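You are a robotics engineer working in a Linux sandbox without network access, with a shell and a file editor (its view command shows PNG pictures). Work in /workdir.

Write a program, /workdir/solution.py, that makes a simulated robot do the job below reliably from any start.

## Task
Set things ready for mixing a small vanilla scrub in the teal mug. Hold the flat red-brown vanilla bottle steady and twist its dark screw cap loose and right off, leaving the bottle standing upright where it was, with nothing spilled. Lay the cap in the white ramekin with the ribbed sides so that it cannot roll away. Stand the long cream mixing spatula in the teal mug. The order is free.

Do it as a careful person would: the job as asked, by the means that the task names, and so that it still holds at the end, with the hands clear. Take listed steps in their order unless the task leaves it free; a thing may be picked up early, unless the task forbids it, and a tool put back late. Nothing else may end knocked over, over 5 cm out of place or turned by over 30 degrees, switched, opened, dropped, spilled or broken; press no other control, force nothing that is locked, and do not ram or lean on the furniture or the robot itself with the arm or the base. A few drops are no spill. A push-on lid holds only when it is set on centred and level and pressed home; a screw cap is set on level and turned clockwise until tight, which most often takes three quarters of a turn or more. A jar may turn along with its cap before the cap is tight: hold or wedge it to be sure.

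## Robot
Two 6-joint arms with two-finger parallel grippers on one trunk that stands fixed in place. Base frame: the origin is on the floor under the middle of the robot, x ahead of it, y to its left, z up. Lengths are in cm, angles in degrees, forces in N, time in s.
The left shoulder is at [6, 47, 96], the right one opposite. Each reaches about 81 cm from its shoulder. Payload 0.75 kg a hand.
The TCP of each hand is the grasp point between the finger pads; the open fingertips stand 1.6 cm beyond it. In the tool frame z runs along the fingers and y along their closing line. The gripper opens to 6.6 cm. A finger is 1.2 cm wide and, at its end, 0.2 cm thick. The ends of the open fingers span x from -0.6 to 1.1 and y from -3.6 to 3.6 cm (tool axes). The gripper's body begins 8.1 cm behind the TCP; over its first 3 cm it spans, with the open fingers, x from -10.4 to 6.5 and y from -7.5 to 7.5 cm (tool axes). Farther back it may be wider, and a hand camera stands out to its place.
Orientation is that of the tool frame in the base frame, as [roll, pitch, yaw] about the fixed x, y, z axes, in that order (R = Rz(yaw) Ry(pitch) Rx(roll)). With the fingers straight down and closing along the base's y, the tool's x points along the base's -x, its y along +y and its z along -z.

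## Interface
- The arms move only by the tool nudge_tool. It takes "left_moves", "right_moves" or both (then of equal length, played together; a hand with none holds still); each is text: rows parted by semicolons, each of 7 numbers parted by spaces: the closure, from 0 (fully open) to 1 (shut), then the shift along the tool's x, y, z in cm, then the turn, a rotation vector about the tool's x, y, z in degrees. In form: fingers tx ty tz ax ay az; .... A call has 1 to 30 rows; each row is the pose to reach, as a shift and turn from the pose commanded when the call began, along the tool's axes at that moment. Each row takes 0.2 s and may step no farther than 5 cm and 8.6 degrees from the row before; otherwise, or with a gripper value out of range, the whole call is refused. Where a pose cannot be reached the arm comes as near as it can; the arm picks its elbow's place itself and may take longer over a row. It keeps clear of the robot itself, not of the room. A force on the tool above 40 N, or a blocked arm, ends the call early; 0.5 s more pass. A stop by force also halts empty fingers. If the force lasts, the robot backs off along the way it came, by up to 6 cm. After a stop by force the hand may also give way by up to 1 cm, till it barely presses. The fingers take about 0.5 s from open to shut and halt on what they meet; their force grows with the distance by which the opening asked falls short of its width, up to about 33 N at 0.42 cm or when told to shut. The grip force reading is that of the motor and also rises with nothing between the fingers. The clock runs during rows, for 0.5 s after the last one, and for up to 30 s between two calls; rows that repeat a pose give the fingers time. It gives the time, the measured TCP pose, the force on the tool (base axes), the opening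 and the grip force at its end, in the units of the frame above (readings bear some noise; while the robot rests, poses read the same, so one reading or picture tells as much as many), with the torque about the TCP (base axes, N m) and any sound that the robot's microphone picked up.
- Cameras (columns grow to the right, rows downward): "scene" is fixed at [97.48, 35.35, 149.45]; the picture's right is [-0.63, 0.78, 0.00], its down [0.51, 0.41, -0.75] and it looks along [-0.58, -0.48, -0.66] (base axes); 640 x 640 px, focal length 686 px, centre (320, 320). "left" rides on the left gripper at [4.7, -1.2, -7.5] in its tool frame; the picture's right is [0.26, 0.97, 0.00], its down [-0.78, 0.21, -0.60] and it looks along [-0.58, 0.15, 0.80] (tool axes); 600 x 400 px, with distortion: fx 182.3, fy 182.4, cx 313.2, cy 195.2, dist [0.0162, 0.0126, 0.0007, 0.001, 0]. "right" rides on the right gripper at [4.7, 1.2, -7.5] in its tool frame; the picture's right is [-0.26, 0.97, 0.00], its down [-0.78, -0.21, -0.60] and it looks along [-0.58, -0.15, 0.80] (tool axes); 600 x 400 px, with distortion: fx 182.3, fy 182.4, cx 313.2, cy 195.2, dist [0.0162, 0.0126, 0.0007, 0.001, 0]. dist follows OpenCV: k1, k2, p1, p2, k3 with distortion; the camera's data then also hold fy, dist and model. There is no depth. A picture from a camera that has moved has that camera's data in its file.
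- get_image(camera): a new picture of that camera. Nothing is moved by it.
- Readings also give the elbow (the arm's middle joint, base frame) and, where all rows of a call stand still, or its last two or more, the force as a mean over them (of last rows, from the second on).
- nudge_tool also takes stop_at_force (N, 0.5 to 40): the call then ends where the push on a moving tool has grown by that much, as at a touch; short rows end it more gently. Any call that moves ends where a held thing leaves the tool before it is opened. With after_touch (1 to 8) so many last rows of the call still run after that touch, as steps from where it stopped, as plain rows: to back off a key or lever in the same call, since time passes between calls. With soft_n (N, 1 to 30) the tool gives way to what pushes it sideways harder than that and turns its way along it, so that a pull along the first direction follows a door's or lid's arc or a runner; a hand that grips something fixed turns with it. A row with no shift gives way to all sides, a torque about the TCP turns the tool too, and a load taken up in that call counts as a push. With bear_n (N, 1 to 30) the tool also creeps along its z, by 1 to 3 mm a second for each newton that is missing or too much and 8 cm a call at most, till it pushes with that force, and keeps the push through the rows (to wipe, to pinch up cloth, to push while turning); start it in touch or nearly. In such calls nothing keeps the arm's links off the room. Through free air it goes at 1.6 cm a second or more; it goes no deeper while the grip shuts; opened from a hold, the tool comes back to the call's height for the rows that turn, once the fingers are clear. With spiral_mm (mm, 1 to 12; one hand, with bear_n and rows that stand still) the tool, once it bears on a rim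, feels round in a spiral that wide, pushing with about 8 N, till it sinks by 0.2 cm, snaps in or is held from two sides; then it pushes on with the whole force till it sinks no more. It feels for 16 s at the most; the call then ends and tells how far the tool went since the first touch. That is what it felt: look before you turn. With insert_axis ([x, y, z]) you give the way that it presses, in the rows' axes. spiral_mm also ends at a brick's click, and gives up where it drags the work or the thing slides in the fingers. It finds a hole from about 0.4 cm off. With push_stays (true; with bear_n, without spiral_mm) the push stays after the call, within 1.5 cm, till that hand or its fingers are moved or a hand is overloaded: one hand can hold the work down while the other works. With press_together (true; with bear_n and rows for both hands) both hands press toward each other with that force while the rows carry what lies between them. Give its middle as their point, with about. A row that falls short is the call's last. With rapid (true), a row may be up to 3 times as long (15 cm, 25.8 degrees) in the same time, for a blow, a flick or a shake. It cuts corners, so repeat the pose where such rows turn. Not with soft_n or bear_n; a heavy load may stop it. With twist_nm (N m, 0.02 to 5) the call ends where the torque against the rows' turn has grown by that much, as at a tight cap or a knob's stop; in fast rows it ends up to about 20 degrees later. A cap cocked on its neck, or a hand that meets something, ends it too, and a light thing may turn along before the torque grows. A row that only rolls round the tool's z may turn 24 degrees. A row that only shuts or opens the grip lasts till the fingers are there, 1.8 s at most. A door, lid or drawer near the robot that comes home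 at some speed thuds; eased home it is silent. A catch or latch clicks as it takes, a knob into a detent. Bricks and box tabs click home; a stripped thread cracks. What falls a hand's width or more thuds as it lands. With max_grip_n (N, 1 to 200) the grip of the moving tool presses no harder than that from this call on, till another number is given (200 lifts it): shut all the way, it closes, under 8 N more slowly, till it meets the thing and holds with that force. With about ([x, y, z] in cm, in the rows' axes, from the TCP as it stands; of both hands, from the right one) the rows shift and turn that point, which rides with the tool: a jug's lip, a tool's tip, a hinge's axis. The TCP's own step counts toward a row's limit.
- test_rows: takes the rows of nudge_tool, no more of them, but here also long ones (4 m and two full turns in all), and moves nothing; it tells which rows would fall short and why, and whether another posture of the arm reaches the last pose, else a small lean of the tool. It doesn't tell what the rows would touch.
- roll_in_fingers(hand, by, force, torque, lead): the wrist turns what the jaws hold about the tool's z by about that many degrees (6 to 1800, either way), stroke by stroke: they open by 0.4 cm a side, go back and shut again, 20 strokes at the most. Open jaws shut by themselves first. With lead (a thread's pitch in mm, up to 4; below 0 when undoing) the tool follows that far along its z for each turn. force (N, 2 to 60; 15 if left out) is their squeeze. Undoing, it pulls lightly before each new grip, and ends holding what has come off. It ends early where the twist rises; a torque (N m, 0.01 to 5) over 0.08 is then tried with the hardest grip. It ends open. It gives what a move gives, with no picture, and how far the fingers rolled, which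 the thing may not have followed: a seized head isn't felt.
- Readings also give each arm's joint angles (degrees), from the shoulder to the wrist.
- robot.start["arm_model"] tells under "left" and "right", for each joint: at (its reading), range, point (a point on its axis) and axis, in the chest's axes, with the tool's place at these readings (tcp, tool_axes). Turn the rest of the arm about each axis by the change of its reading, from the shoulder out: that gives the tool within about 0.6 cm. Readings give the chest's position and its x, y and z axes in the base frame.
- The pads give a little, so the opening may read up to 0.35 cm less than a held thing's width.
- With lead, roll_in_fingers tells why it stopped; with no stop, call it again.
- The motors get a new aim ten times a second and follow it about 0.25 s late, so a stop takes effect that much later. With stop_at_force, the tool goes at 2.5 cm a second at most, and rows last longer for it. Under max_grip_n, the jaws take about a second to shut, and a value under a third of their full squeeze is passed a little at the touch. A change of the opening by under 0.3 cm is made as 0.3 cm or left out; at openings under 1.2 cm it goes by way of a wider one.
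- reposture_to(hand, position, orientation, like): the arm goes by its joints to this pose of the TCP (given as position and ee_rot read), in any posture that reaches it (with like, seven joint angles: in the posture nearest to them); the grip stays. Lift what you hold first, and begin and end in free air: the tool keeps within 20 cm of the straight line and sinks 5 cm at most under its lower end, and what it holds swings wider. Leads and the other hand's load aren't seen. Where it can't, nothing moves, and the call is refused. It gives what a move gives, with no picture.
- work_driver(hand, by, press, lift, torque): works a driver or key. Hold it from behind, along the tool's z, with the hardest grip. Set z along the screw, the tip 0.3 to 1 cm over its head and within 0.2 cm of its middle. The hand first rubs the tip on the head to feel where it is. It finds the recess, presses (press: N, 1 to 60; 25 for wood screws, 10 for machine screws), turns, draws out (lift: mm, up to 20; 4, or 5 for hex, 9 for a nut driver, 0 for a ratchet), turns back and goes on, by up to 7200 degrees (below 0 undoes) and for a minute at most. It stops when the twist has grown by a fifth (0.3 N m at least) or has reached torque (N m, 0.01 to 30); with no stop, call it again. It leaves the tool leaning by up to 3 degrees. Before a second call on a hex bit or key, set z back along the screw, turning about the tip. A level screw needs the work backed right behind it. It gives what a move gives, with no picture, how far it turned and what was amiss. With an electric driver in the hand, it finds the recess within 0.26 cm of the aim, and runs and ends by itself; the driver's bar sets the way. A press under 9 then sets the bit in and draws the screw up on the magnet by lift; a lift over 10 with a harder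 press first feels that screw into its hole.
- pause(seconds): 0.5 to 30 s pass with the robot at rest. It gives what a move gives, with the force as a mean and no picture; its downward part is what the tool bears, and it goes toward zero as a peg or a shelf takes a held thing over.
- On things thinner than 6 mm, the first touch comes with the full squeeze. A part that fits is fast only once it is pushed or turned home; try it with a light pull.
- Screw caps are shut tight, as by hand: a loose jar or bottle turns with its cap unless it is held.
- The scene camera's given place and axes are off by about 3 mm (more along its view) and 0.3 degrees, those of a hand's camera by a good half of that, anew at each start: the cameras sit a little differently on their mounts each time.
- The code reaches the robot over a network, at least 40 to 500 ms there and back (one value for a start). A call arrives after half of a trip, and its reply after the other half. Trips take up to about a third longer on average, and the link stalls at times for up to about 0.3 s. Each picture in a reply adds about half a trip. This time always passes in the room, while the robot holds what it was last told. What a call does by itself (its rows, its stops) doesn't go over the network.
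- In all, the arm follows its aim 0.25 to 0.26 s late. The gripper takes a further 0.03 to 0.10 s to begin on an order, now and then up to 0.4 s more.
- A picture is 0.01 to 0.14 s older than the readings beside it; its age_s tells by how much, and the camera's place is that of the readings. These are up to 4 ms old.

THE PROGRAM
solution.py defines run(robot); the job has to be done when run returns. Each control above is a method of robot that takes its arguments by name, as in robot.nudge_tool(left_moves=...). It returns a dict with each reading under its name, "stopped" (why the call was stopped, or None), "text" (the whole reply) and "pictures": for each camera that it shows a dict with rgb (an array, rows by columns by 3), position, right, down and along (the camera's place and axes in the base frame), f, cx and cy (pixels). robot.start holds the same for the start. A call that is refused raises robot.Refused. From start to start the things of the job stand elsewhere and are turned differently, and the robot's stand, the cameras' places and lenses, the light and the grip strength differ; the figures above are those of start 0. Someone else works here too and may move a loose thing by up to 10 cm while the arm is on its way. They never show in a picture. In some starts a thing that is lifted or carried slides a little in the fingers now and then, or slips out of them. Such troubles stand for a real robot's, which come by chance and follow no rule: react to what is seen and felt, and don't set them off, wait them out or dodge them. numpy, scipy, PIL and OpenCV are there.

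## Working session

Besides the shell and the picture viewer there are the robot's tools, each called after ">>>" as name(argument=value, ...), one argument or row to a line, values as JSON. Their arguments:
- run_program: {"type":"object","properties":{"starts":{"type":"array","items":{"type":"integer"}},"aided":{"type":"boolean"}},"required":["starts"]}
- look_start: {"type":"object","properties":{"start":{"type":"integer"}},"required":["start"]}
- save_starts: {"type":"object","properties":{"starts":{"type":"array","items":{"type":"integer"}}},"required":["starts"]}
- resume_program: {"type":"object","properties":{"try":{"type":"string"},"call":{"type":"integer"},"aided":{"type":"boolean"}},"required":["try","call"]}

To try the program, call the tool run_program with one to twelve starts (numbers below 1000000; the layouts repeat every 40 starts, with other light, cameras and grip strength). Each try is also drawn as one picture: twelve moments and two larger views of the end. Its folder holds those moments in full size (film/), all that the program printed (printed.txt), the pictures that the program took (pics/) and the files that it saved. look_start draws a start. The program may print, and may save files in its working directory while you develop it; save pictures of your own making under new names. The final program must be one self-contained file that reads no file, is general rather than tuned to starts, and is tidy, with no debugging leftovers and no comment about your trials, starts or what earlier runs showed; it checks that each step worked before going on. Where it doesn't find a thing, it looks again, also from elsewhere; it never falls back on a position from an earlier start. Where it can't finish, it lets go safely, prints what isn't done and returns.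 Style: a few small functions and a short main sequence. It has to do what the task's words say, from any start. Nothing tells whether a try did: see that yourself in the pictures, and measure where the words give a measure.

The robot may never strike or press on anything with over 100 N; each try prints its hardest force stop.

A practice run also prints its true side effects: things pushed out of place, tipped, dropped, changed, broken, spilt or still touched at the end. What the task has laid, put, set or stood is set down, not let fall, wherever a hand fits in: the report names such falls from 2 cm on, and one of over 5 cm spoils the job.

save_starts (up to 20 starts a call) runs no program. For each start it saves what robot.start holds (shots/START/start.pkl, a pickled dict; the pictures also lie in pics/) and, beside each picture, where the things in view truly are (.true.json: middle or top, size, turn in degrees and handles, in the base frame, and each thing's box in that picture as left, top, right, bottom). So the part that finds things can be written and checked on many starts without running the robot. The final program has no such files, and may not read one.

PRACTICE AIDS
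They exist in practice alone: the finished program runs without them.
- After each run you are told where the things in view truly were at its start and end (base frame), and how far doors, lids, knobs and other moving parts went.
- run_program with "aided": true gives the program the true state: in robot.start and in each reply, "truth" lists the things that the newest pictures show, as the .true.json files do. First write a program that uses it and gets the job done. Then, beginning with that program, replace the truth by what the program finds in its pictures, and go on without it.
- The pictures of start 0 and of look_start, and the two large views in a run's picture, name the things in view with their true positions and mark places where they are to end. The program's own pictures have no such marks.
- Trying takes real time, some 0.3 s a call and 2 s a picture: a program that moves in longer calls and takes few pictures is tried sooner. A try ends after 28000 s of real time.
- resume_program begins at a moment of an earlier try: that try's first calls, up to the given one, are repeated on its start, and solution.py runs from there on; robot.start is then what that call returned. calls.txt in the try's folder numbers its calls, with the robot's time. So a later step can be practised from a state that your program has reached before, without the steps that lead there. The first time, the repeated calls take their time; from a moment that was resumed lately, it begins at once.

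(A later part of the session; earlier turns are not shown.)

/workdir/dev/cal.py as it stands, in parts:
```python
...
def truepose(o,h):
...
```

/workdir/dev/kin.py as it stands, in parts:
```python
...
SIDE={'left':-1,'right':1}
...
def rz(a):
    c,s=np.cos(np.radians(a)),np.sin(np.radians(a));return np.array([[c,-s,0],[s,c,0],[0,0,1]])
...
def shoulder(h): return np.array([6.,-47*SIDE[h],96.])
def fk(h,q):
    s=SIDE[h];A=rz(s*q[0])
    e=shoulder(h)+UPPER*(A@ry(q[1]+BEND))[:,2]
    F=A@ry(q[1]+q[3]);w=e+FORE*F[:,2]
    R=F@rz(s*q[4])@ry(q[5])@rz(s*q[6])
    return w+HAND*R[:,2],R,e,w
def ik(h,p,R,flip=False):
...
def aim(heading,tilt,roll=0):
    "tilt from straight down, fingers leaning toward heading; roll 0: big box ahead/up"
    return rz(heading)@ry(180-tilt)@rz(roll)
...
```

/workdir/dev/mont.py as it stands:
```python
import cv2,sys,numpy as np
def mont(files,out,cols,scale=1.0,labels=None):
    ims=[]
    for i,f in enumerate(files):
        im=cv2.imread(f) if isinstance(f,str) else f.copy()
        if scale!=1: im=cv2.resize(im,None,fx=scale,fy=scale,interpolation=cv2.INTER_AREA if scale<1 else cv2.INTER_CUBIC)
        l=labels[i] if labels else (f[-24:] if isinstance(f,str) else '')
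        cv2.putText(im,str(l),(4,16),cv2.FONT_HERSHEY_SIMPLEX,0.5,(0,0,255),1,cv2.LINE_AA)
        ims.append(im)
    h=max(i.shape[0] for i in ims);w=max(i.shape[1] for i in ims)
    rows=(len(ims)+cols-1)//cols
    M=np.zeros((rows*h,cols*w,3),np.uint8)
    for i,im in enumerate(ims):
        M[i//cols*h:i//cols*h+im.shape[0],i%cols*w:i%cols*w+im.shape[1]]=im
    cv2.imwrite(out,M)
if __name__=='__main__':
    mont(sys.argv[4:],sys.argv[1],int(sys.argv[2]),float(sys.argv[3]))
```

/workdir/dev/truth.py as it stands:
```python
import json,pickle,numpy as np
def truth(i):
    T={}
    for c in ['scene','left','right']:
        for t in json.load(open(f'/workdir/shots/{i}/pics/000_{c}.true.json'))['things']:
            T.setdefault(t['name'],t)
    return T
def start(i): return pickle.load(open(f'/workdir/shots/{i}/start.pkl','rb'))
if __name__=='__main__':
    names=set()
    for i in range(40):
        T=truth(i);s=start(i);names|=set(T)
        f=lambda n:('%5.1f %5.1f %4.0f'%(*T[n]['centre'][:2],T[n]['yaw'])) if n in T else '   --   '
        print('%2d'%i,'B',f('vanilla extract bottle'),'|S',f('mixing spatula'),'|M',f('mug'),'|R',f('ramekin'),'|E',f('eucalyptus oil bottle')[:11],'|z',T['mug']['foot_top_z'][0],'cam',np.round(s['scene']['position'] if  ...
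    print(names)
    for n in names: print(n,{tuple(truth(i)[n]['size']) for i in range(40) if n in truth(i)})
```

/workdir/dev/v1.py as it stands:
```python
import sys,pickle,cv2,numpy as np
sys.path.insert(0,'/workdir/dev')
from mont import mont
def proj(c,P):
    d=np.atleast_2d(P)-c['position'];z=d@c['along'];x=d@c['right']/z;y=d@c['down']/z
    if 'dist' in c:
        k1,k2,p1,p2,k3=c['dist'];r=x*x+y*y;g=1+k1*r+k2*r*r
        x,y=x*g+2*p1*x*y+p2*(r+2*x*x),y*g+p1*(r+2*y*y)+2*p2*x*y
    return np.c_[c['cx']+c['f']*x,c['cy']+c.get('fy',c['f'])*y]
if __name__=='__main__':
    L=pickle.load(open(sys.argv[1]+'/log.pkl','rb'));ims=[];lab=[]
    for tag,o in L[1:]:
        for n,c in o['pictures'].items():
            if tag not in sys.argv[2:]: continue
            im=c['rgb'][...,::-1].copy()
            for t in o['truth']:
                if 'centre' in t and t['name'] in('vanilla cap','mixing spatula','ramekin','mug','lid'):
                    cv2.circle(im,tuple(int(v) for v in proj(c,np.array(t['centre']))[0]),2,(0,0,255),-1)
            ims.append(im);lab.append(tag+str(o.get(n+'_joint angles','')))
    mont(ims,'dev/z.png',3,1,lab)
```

```bash
cd /workdir; python3 -c "
import pickle
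L=pickle.load(open('runs/003_start1/log.pkl','rb'))
for tag,o in L:
    if tag=='left0': print(o['truth'][:3],len(o['truth']),{k:v for k,v in o['pictures']['left'].items() if k!='rgb'})
"; ls runs/003_start1/pics | grep -c true; head -5 runs/003_start1/calls.txt | cut -c1-200
```

```text
[{'name': 'vanilla extract bottle', 'centre': [45.2, 3.2, 81.1], 'size': [4.6, 2.5, 10.2], 'yaw': -81.0, 'tilt': 0, 'foot_top_z': [76.0, 86.2]}, {'name': 'vanilla cap', 'centre': [45.2, 3.2, 85.8], 'size': [2.4, 2.4, 1.5], 'yaw': -81.0, 'tilt': 0, 'foot_top_z': [85.0, 86.5]}, {'name': 'table ramekin', 'top': [34.5, 13.2, 76.8], 'size': [5.8, 5.8], 'yaw': -156.0}] 16 {'position': array([ 35.17,   8.44, 107.82]), 'right': array([ 0.0926,  0.9957, -0.0033]), 'down': array([ 0.7978, -0.0722,  0.5986]), 'along': array([ 0.5958, -0.058 , -0.801 ]), 'f': 182.3, 'cx': 313.2, 'cy': 195.2, 'fy': 182.4, 'dist': array([0.0162, 0.0126, 0.0007, 0.001 , 0.    ]), 'model': 'radial', 'age_s': 0.025}
0
1 2.6 s nudge_tool
2 4.8 s nudge_tool
3 5.9 s nudge_tool
4 6.0 s get_image
5 8.0 s nudge_tool
```

```bash
cd /workdir/dev; cat > cal2.py <<'E'
from cal import *
from truth import *
import warnings; warnings.simplefilter('ignore')
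D={h:[] for h in SIDE}
for i in range(40):
    s=start(i)
    for h in SIDE:
        o={**s,'truth':json.load(open(f'/workdir/shots/{i}/pics/000_{h}.true.json'))['things']}
        x,sd,m,n=truepose(o,h);q=np.array(o[h+'_joint angles']);p,R,e,w=fk(h,q)
        E=Rot.from_rotvec(x[3:],degrees=True).as_matrix();q2=ik(h,p+x[:3],E@R,q[5]<0)
        if sd[3:].max()<1.2 and n>3:
            D[h].append(np.r_[x,(q2-q)[[0,1,3,4,5,6]]])
            if i<10: print(i,h[0],'dp',x[:3],'dr',x[3:],'sd',sd[:3].max().round(2),sd[3:].max().round(1),'res %.1f'%m,n,'dq',(q2-q)[[0,1,3,4,5,6]].round(1))
for h in SIDE: print(h,len(D[h]),'\n',np.mean(D[h],0),'\n',np.std(D[h],0))
E
python3 cal2.py
```

```text
0 r dp [ 0.13  0.23 -0.63] dr [ 1.29 -3.17  3.33] sd 0.33 0.7 res 0.6 5 dq [ 0.8 -1.6  3.5 -1.7 -4.9 -2.4]
1 l dp [0.27 0.5  0.26] dr [ 2.14  3.48 -3.51] sd 0.52 0.8 res 0.3 6 dq [-1.3  2.5 -3.8  1.1  5.2 -4.6]
1 r dp [ 0.5  -0.01  1.33] dr [-1.06  1.51 -3.81] sd 0.52 0.7 res 1.0 7 dq [-0.8  3.4 -8.4  0.7  6.7  3.2]
2 l dp [0.37 0.27 0.01] dr [ 2.1  -2.8  -0.71] sd 0.4 0.7 res 0.4 9 dq [ 1.1 -0.1  0.2 -3.5 -0.2 -0.1]
2 r dp [-0.91 -0.42 -0.79] dr [ 0.61  1.37 -0.13] sd 0.38 0.7 res 0.9 5 dq [ 0.1 -2.1  4.8  1.5 -2.7  0.3]
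3 l dp [ 0.42  0.93 -0.42] dr [ 2.45  3.02 -2.54] sd 0.35 0.6 res 0.4 8 dq [-1.4  2.1 -1.7 -0.2  3.4 -4. ]
3 r dp [-0.16 -1.06 -1.  ] dr [ 2.6  -2.18  0.52] sd 0.63 1.1 res 0.9 4 dq [-0.1 -5.8 11.4 -0.7 -8.9 -0.7]
4 l dp [-0.14 -0.14  0.12] dr [-1.82  1.07  0.16] sd 0.71 0.9 res 0.2 7 dq [-0.7 -0.4  0.3  2.1 -0.6 -0.1]
4 r dp [-0.6   0.46 -0.44] dr [-0.32 -2.84 -3.27] sd 0.5 1.1 res 0.5 5 dq [ 1.9 -1.3  3.  -2.5 -2.9  4.9]
5 l dp [-0.06  0.24  0.04] dr [ 0.24 -1.08  1.29] sd 0.38 0.7 res 0.4 8 dq [ 0.3 -0.8  1.  -1.  -0.7  1.7]
5 r dp [-0.12 -2.04 -0.52] dr [-0.23 -3.68 -1.28] sd 0.63 1.1 res 0.7 5 dq [ 0.3 -5.6  8.9 -3.4 -5.   1.1]
6 l dp [0.14 0.44 0.01] dr [1.77 0.18 3.19] sd 0.18 0.4 res 0.5 11 dq [-0.1  0.5 -0.8 -0.9  1.7  3.1]
6 r dp [ 0.35 -0.15  0.47] dr [-2.83  1.08 -3.93] sd 0.23 0.4 res 0.5 10 dq [-0.1  2.3 -4.  -0.8  4.6  3.8]
7 l dp [-0.09 -0.01 -0.01] dr [ 0.69 -0.28 -1.9 ] sd 0.22 0.4 res 0.5 10 dq [ 0.4  0.2 -0.2 -0.7  0.4 -1.5]
7 r dp [ 0.08 -1.39  0.59] dr [5.05 4.78 1.05] sd 0.37 0.7 res 0.5 5 dq [-4.1 -3.1  4.   6.9 -1.6 -4.6]
8 r dp [1.07 0.71 0.45] dr [-2.95  2.49  0.79] sd 0.36 0.7 res 0.4 9 dq [-0.5  5.6 -8.5 -0.   6.8 -1.3]
9 l dp [0.5  0.49 0.5 ] dr [ 1.98 -0.34  3.47] sd 0.55 1.0 res 0.5 8 dq [-0.4  0.9 -2.2 -1.2  2.8  2.9]
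left 35 
 [ 0.02  0.26  0.34 -0.16  0.35 -0.24 -0.41 -0.24 -0.25  0.37  0.63 -0.62] 
 [0.35 0.66 0.55 1.87 2.38 2.6  1.71 1.61 2.37 2.57 2.42 2.66]
right 35 
 [ 0.08 -0.52 -0.32  0.81 -0.35  0.36 -0.49 -1.6   3.22  0.12 -2.39 -0.82] 
 [0.77 1.12 1.12 2.7  2.97 2.45 2.04 4.01 8.32 3.1  6.68 3.51]
```

```bash
cd /workdir/dev; cat > plat.py <<'E'
from truth import *
import cv2
np.set_printoptions(precision=1,suppress=True)
def ray(c,u,v): return c['along']+(u-320)/c['f']*c['right']+(v-320)/c['f']*c['down']
def tri(obs):
    A=np.zeros((3,3));b=np.zeros(3)
    for i,u,v in obs:
        c=start(i)['pictures']['scene'];d=ray(c,u,v);d/=np.linalg.norm(d);M=np.eye(3)-np.outer(d,d);A+=M;b+=M@c['position']
    return np.linalg.solve(A,b)
print('top corner',tri([(0,201,168),(9,(496-448)/.7,(1010-896)/.7),(24,94/.6,58/.6),(28,26/.6,(460-384)/.6),(31,(1162-1152)/.6,(487-384)/.6)]))
print('low corner',tri([(0,203,197),(9,(498-448)/.7,(1030-896)/.7),(24,97/.6,78/.6),(28,31/.6,(477-384)/.6)]))
for i,u,v in [(1,(713-448)/.7,228/.7),(8,131/.7,(1213-896)/.7),(6,(1159-896)/.7,(633-448)/.7),(10,(1205-896)/.7,(1240-896)/.7),(0,468,381)]:
    c=start(i)['pictures']['scene'];d=ray(c,u,v);print(i,c['position']+d*(76-c['position'][2])/d[2],truth(i)['eucalyptus oil bottle'])
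E
python3 plat.py
```

```text
top corner [ 19.9 -57.4  85.2]
low corner [ 16.7 -62.   75.3]
1 [22.6  6.8 76. ] {'name': 'eucalyptus oil bottle', 'centre': [48.8, 24.1, 80.0], 'size': [3.2, 3.2, 8.0], 'yaw': -25.0, 'tilt': 0, 'foot_top_z': [76.0, 84.0], 'box': [512, 505, 552, 553]}
8 [22.3 18.9 76. ] {'name': 'eucalyptus oil bottle', 'centre': [51.5, 12.5, 80.0], 'size': [3.2, 3.2, 8.0], 'yaw': -70.0, 'tilt': 0, 'foot_top_z': [76.0, 84.0], 'box': [375, 335, 400, 377]}
6 [20.6 20.4 76. ] {'name': 'eucalyptus oil bottle', 'centre': [51.5, 12.5, 80.0], 'size': [3.2, 3.2, 8.0], 'yaw': -70.0, 'tilt': 0, 'foot_top_z': [76.0, 84.0], 'box': [494, 435, 532, 482]}
10 [26.3 -3.8 76. ] {'name': 'eucalyptus oil bottle', 'centre': [56.5, -12.5, 80.0], 'size': [3.2, 3.2, 8.0], 'yaw': -70.0, 'tilt': 0, 'foot_top_z': [76.0, 84.0], 'box': [172, 552, 207, 599]}
0 [28.9  7.7 76. ] {'name': 'eucalyptus oil bottle', 'centre': [55.9, 24.0, 80.0], 'size': [3.2, 3.2, 8.0], 'yaw': -25.0, 'tilt': 0, 'foot_top_z': [76.0, 84.0], 'box': [462, 552, 497, 597]}
```

```bash
cd /workdir/dev; cat > plat2.py <<'E'
from truth import *
from v1 import proj
from mont import mont
import cv2
ims=[]
for i in [0,11,4]:
    c=start(i)['pictures']['scene'];im=(255*(c['rgb'][...,::-1]/255.)**0.5).astype(np.uint8).copy()
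    for x,z,col in [(17,83.3,(0,0,255)),(17,79.3,(0,255,0)),(20,83.3,(255,0,0))]:
        for y in range(-60,61,5):
            if (np.array([x,y,z])-c['position'])@c['along']>5: cv2.circle(im,tuple(int(v) for v in proj(c,np.array([x,y,z]))[0]),2,col,-1)
    ims.append(im)
mont(ims,'z.png',3,.9)
E
python3 plat2.py
```

```text
(no output)
```

View /workdir/dev/z.png

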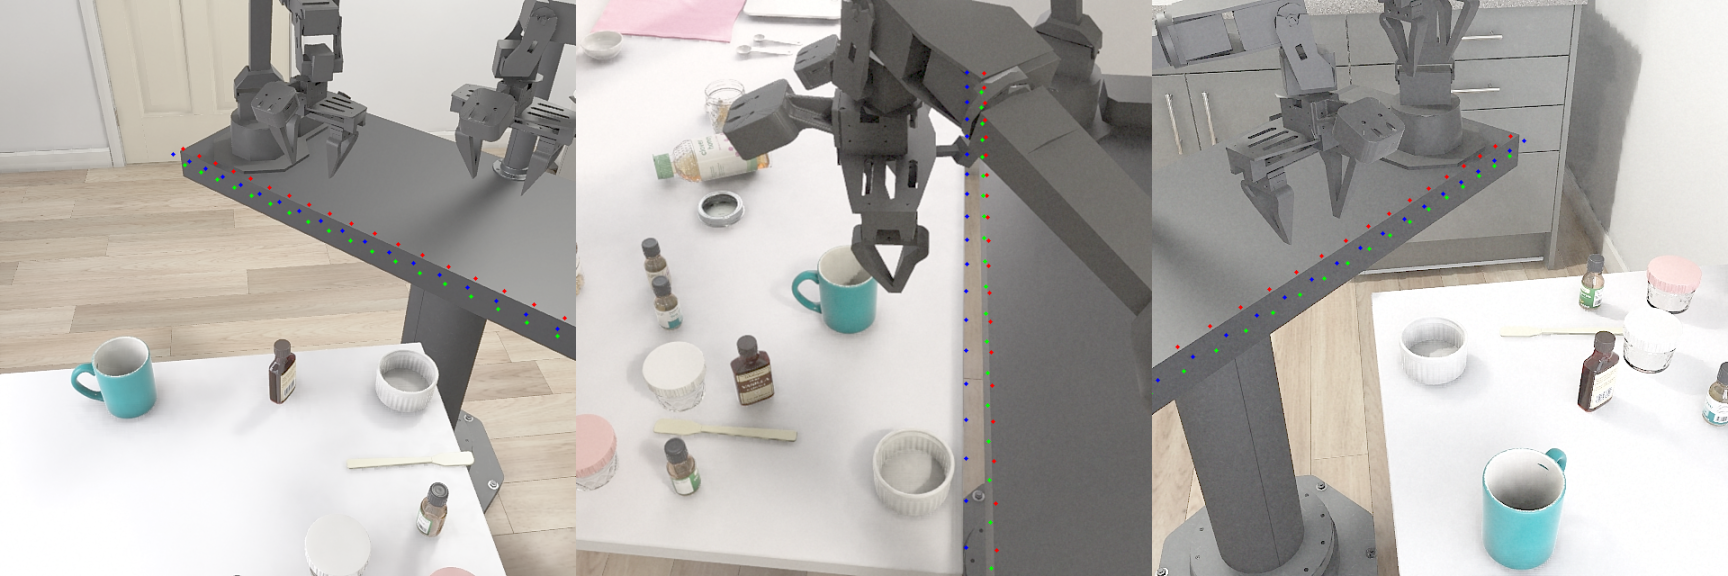

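```bash
cd /workdir/dev; cat > feas.py <<'E'
from kin import *
from truth import *
import itertools,sys
def world(i):
    T=truth(i);e=T['eucalyptus oil bottle'];a=e['yaw']+70;o=np.array([*e['centre'][:2],0])
    tf=lambda x,y:(o+rz(a)@[x-51.5,y-12.5,0])[:2]
    ob=[(*tf(51.5,12.5),1.6,84.3),(*tf(55.5,0),3.7,81.9),(*tf(63,11.5),3.7,81.9),(*tf(60,-11.5),1.6,84.3),(*tf(63.5,-18.5),1.6,84.3),(*tf(58.5,-35),3.7,77.6),(*tf(75.5,-2.6),4.8,84),(*tf(77.5,12.4),3.1,81)]
    m=T['mug'];u=rz(m['yaw'])[:2,0];c=np.array(m['centre'][:2])-1.85*u
    ob+=[(*c,3.9,85.5),(*(c+5*u),.8,84.5),(*(c+6.9*u),.8,84),(*T['ramekin']['centre'][:2],4.5,80.6)]
    inv=lambda p:(rz(-a)@(np.r_[p[:2],0]-o))[:2]+[51.5,12.5]
    ontable=lambda p:inv(p)[0]>20.5+3 and inv(p)[1]<20-3
    return T,np.array(ob),ontable,c
def hand(w):
    P=[]
    for s in(-1,1):
        y=s*w/2
        P+=[(0,y+s*.3,1,.6),(0,y+s*.4,-.3,.9),(0,y+s*.7,-1.8,1.3)]+[(x,y+s*1.0,z,1.2) for x,z in[(-1,-3.2),(1.3,-3.2),(-1.5,-4.8),(1.9,-4.6),(-1,-6.5),(1,-6.5)]]
    P+=[(x*(2.3-.17*abs(y)),y,-8.5,1.3) for x in(-1,0,1) for y in np.linspace(-6.4,6.4,9)]
    P+=[(5.4,y,-8.3,1.1) for y in(-1.3,1.3)]
    P+=[(x,y,z,1.3) for x,z in[(-9.4,-11),(-9.9,-12),(-7.6,-12),(-8,-13),(-5,-12.8)] for y in(-1.1,1.1)]
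    P+=[(0,0,z,3.2) for z in(-12,-15,-18,-20)]
    return np.array(P)
def balls(h,p,R,w,q=None):
    H=hand(w);B=np.c_[p+H[:,:3]@R.T,H[:,3]]
    if q is not None:
        _,_,e,wr=fk(h,q);B=np.r_[B,[[*(wr+(e-wr)*t),3.3] for t in np.linspace(.1,1,9)]]
    return B
def clear(B,ob):
    dx=np.maximum(np.hypot(B[:,None,0]-ob[:,0],B[:,None,1]-ob[:,1])-ob[:,2],0);dz=np.maximum(B[:,None,2]-ob[:,3],0)
    pl=np.hypot(np.maximum(B[:,0]-18,0),np.maximum(B[:,2]-83.3,0))-B[:,3]
    return min((np.hypot(dx,dz)-B[:,None,3]).min(),pl.min())
def ok(h,p,R):
    for f in(False,True):
        q=ik(h,p,R,f)
        if q is not None and -100<q[1]<68 and 24<q[3]<170 and abs(q[4])<172 and -102<q[5]<122 and abs(q[6])<172: return q
def gap(A,B): return (np.linalg.norm(A[:,None,:3]-B[:,:3],axis=2)-A[:,None,3]-B[:,3]).min()
if __name__=='__main__':
  for th,hh,ro,b in [(10,6,0,1.2),(15,5.3,0,1.2),(20,4.6,0,1.5),(25,4,0,1.5),(25,5.5,0,1.5),(30,3.5,0,1.5),(30,5.5,180,1.5),(35,4.6,180,1.5),(35,5.5,180,1.8),(40,5,180,1.8)]:
    A=balls('left',np.array([-b,0,76+hh]),aim(0,90-th,ro),2.5)
    g=[gap(A,balls('right',np.array([0,0,86.7]),aim(a,0),3.2)) for a in range(0,360,15)]
    print(th,hh,ro,b,'table %.1f'%((A[:,2]-A[:,3]).min()-76),np.round(g[:13],1))
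E
python3 feas.py
```

```text
10 6 0 1.2 table 1.0 [2.5 2.3 2.1 1.9 1.8 1.8 1.9 1.8 1.8 1.9 2.1 1.7 1.7]
15 5.3 0 1.2 table 1.1 [2.  1.9 2.1 2.1 1.3 1.  1.  1.  1.3 2.1 2.2 1.2 1.2]
20 4.6 0 1.5 table 1.3 [1.3 1.3 1.4 2.  0.8 0.4 0.4 0.4 0.8 2.  2.  1.1 1.1]
25 4 0 1.5 table 1.5 [ 0.4  0.4  0.5  1.3 -0.  -0.5 -0.5 -0.5 -0.   1.3  1.9  1.2  1.3]
25 5.5 0 1.5 table 3.0 [-0.3 -0.2 -0.2  0.7 -0.8 -1.3 -1.4 -1.3 -0.8  0.7  0.9 -0.1 -0.1]
30 3.5 0 1.5 table 1.9 [-0.6 -0.5 -0.5  0.4 -0.9 -1.2 -1.3 -1.2 -0.9  0.4  1.3  1.8  1.8]
30 5.5 180 1.5 table 1.6 [2.1 1.4 0.9 0.8 0.8 0.8 1.1 1.  1.  1.  1.3 1.7 2.1]
35 4.6 180 1.5 table 1.9 [1.6 0.9 0.4 0.2 0.3 0.2 0.3 0.3 0.3 0.4 0.8 1.3 2. ]
35 5.5 180 1.8 table 2.8 [1.6 0.8 0.3 0.2 0.3 0.3 0.7 0.5 0.6 0.5 0.7 1.3 2. ]
40 5 180 1.8 table 3.6 [ 0.9  0.1 -0.4 -0.4 -0.3 -0.4 -0.1 -0.2 -0.1 -0.2  0.   0.6  1.3]
```

```bash
cd /workdir/dev; cat > feas2.py <<'E'
from feas import *
other={'left':'right','right':'left'}
CFG=[(30,5.5,180),(36,5.5,180),(15,5.3,0)]
def hold(h,c,hd,cfg,b):
    R=aim(hd,90-cfg[0],cfg[2]);return np.r_[c-b*rz(hd)[:2,0],76+cfg[1]],R
def hclear(h,c,hd,cfg,b,w,ob):
    p,R=hold(h,c,hd,cfg,b);q=ok(h,p,R)
    return -9 if q is None else clear(balls(h,p,R,w,q),ob)
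for i in range(40):
    T,ob,on,mc=world(i);B=T['vanilla extract bottle'];c=np.array(B['centre'][:2]);res=[];grips=[]
    for h in SIDE:
        for k in range(4):
            hd=B['yaw']+90*k;b=1.3 if k%2==0 else .5
            for n,cfg in enumerate(CFG):
                cl=hclear(h,c,hd,cfg,b,6.6,ob)
                if cl<1: continue
                grips.append(h[0]+'fe'[k%2]+str(n))
                best=None
                for d,dx,dy,da in sorted((np.hypot(dx,dy)+abs(da)/10,dx,dy,da) for dx in range(-20,9,2) for dy in range(-20,21,2) for da in range(-60,61,15)):
                    c2=c+[dx,dy]
                    if np.linalg.norm(c2-shoulder(other[h])[:2])>58.5 or not on(c2): continue
                    if (np.linalg.norm(ob[:,:2]-c2,axis=1)-ob[:,2]).min()<3.3 and d>0: continue
                    if all(hclear(h,c+t*np.array([dx,dy]),hd+t*da,cfg,b,3,ob)>1 and (np.linalg.norm(ob[:,:2]-c-t*np.array([dx,dy]),axis=1)-ob[:,2]).min()>2.8 for t in(1,.5,.25,.75)):
                        best=(round(d,1),h[0],'fe'[k%2],n,dx,dy,da);break
                if best: res.append(best)
    print(i,' '.join(grips),'|',[tuple(map(lambda v:v if isinstance(v,str) else float(v),r)) for r in sorted(res)[:2]],flush=True)
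E
time python3 feas2.py
```

```text
0 le0 le1 le2 rf0 rf1 rf2 re0 re1 re2 | [(4.5, 'l', 'e', 0.0, -2.0, -4.0, 0.0), (4.5, 'l', 'e', 1.0, -2.0, -4.0, 0.0)]
1 lf0 lf1 le0 le1 re0 re1 | [(2.0, 'r', 'e', 0.0, -2.0, 0.0, 0.0), (2.0, 'r', 'e', 1.0, -2.0, 0.0, 0.0)]
2 le2 | [(12.8, 'l', 'e', 2.0, -8.0, -10.0, 0.0)]
3 le0 le1 le2 re0 re1 re2 | [(0.0, 'r', 'e', 0.0, 0.0, 0.0, 0.0), (0.0, 'r', 'e', 1.0, 0.0, 0.0, 0.0)]
4 le0 le1 le2 | []
5 rf0 | [(6.0, 'r', 'f', 0.0, -6.0, 0.0, 0.0)]
6 le0 le1 re0 re1 | [(0.0, 'l', 'e', 0.0, 0.0, 0.0, 0.0), (0.0, 'l', 'e', 1.0, 0.0, 0.0, 0.0)]
7 le1 re1 rf1 | [(0.0, 'r', 'e', 1.0, 0.0, 0.0, 0.0), (0.0, 'r', 'f', 1.0, 0.0, 0.0, 0.0)]
8 lf0 lf1 | [(2.0, 'l', 'f', 0.0, 0.0, -2.0, 0.0), (2.0, 'l', 'f', 1.0, 0.0, -2.0, 0.0)]
9 lf0 lf1 | []
10 rf0 rf1 re0 re1 re2 | []
11 le0 le1 le2 lf0 lf1 rf0 rf1 | [(0.0, 'r', 'f', 0.0, 0.0, 0.0, 0.0), (0.0, 'r', 'f', 1.0, 0.0, 0.0, 0.0)]
12 le0 | []
13 re0 re1 re2 | [(4.5, 'r', 'e', 0.0, -4.0, 2.0, 0.0), (4.5, 'r', 'e', 1.0, -4.0, 2.0, 0.0)]
14 lf0 lf1 rf0 rf1 rf2 | [(0.0, 'r', 'f', 0.0, 0.0, 0.0, 0.0), (0.0, 'r', 'f', 1.0, 0.0, 0.0, 0.0)]
15 re0 re1 re2 | [(5.7, 'r', 'e', 0.0, -4.0, 4.0, 0.0), (5.7, 'r', 'e', 1.0, -4.0, 4.0, 0.0)]
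16 lf0 lf1 le0 le1 re0 re1 | [(2.0, 'r', 'e', 0.0, -2.0, 0.0, 0.0), (2.0, 'r', 'e', 1.0, -2.0, 0.0, 0.0)]
17 rf0 rf1 re0 re1 re2 | [(2.8, 'r', 'e', 0.0, -2.0, 2.0, 0.0), (2.8, 'r', 'e', 1.0, -2.0, 2.0, 0.0)]
18 le1 re0 re1 re2 | [(0.0, 'l', 'e', 1.0, 0.0, 0.0, 0.0), (0.0, 'r', 'e', 0.0, 0.0, 0.0, 0.0)]
19 le0 le1 le2 | [(18.9, 'l', 'e', 2.0, -10.0, -16.0, 0.0), (23.9, 'l', 'e', 1.0, -6.0, -20.0, -30.0)]
20 lf0 lf1 lf2 rf0 rf1 rf2 | [(0.0, 'r', 'f', 0.0, 0.0, 0.0, 0.0), (0.0, 'r', 'f', 1.0, 0.0, 0.0, 0.0)]
21 le1 le2 rf0 rf1 rf2 | [(4.5, 'r', 'f', 2.0, -4.0, 2.0, 0.0), (6.0, 'r', 'f', 0.0, -4.0, 2.0, -15.0)]
22  | []
23 re2 | [(12.5, 'r', 'e', 2.0, 0.0, 8.0, 45.0)]
24 lf2 re0 re1 re2 | [(2.8, 'l', 'f', 2.0, -2.0, -2.0, 0.0), (5.7, 'r', 'e', 0.0, -4.0, 4.0, 0.0)]
25  | []
26 le2 | [(14.3, 'l', 'e', 2.0, -8.0, -10.0, -15.0)]
27  | []
28 le0 le1 | [(7.2, 'l', 'e', 0.0, -4.0, -4.0, -15.0), (7.2, 'l', 'e', 1.0, -4.0, -4.0, -15.0)]
29 re1 | []
30 lf0 lf1 lf2 | [(2.0, 'l', 'f', 0.0, -2.0, 0.0, 0.0), (2.0, 'l', 'f', 1.0, -2.0, 0.0, 0.0)]
31 le0 le1 le2 rf0 rf1 rf2 | [(5.7, 'l', 'e', 2.0, -4.0, -4.0, 0.0), (7.8, 'l', 'e', 0.0, -2.0, -6.0, -15.0)]
32 rf0 rf1 rf2 re0 re1 | [(10.2, 'r', 'e', 0.0, -10.0, 2.0, 0.0), (10.2, 'r', 'e', 1.0, -10.0, 2.0, 0.0)]
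33 lf1 le0 le1 le2 rf0 rf1 rf2 | [(0.0, 'r', 'f', 0.0, 0.0, 0.0, 0.0), (0.0, 'r', 'f', 1.0, 0.0, 0.0, 0.0)]
34 lf0 lf1 re0 re1 re2 | [(4.5, 'r', 'e', 0.0, -4.0, 2.0, 0.0), (4.5, 'r', 'e', 1.0, -4.0, 2.0, 0.0)]
35  | []
36 lf0 lf1 lf2 | [(4.5, 'l', 'f', 0.0, -2.0, -4.0, 0.0), (4.5, 'l', 'f', 1.0, -2.0, -4.0, 0.0)]
37 le0 le1 le2 le0 le1 re0 re1 re2 | [(0.0, 'r', 'e', 0.0, 0.0, 0.0, 0.0), (0.0, 'r', 'e', 1.0, 0.0, 0.0, 0.0)]
38 le0 le1 le2 re1 | [(0.0, 'r', 'e', 1.0, 0.0, 0.0, 0.0), (10.8, 'l', 'e', 0.0, -10.0, -4.0, 0.0)]
39 le2 | [(17.6, 'l', 'e', 2.0, -8.0, -14.0, -15.0)]
real	0m2.048s
user	0m2.202s
sys	0m0.044s
```

```bash
cd /workdir/dev; cat > z2.py <<'E'
from truth import *
from v1 import proj
from mont import mont
from kin import *
import cv2
ims=[];L=[]
for i in [2,4,16,18,27,30,34,37]:
    c=start(i)['pictures']['scene'];u=proj(c,np.array(truth(i)['ramekin']['centre']))[0].astype(int)
    ims.append(cv2.resize(cv2.copyMakeBorder(c['rgb'][...,::-1],60,60,60,60,0)[u[1]+5:u[1]+115,u[0]+5:u[0]+115],(200,200),interpolation=cv2.INTER_CUBIC));L.append(i)
mont(ims,'z1.png',8,1,L)
ims=[];L=[]
for i in [1,2,13,15,16,20,31,35]:
    c=start(i)['pictures']['scene'];t=truth(i)['mixing spatula']
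    X,Y=np.meshgrid(np.linspace(-10,10,400),np.linspace(2.5,-2.5,100))
    P=np.c_[X.ravel(),Y.ravel(),0*X.ravel()+.2]@rz(t['yaw']).T+t['centre'];u=proj(c,P).reshape(100,400,2).astype(np.float32)-.5
    ims.append(cv2.remap(c['rgb'][...,::-1].copy(),u[...,0],u[...,1],cv2.INTER_CUBIC));L.append(i)
mont(ims,'z2.png',4,1,L)
cv2.imwrite('z.png',np.vstack([cv2.imread('z1.png'),cv2.imread('z2.png')]))
E
python3 z2.py
```

```text
(no output)
```

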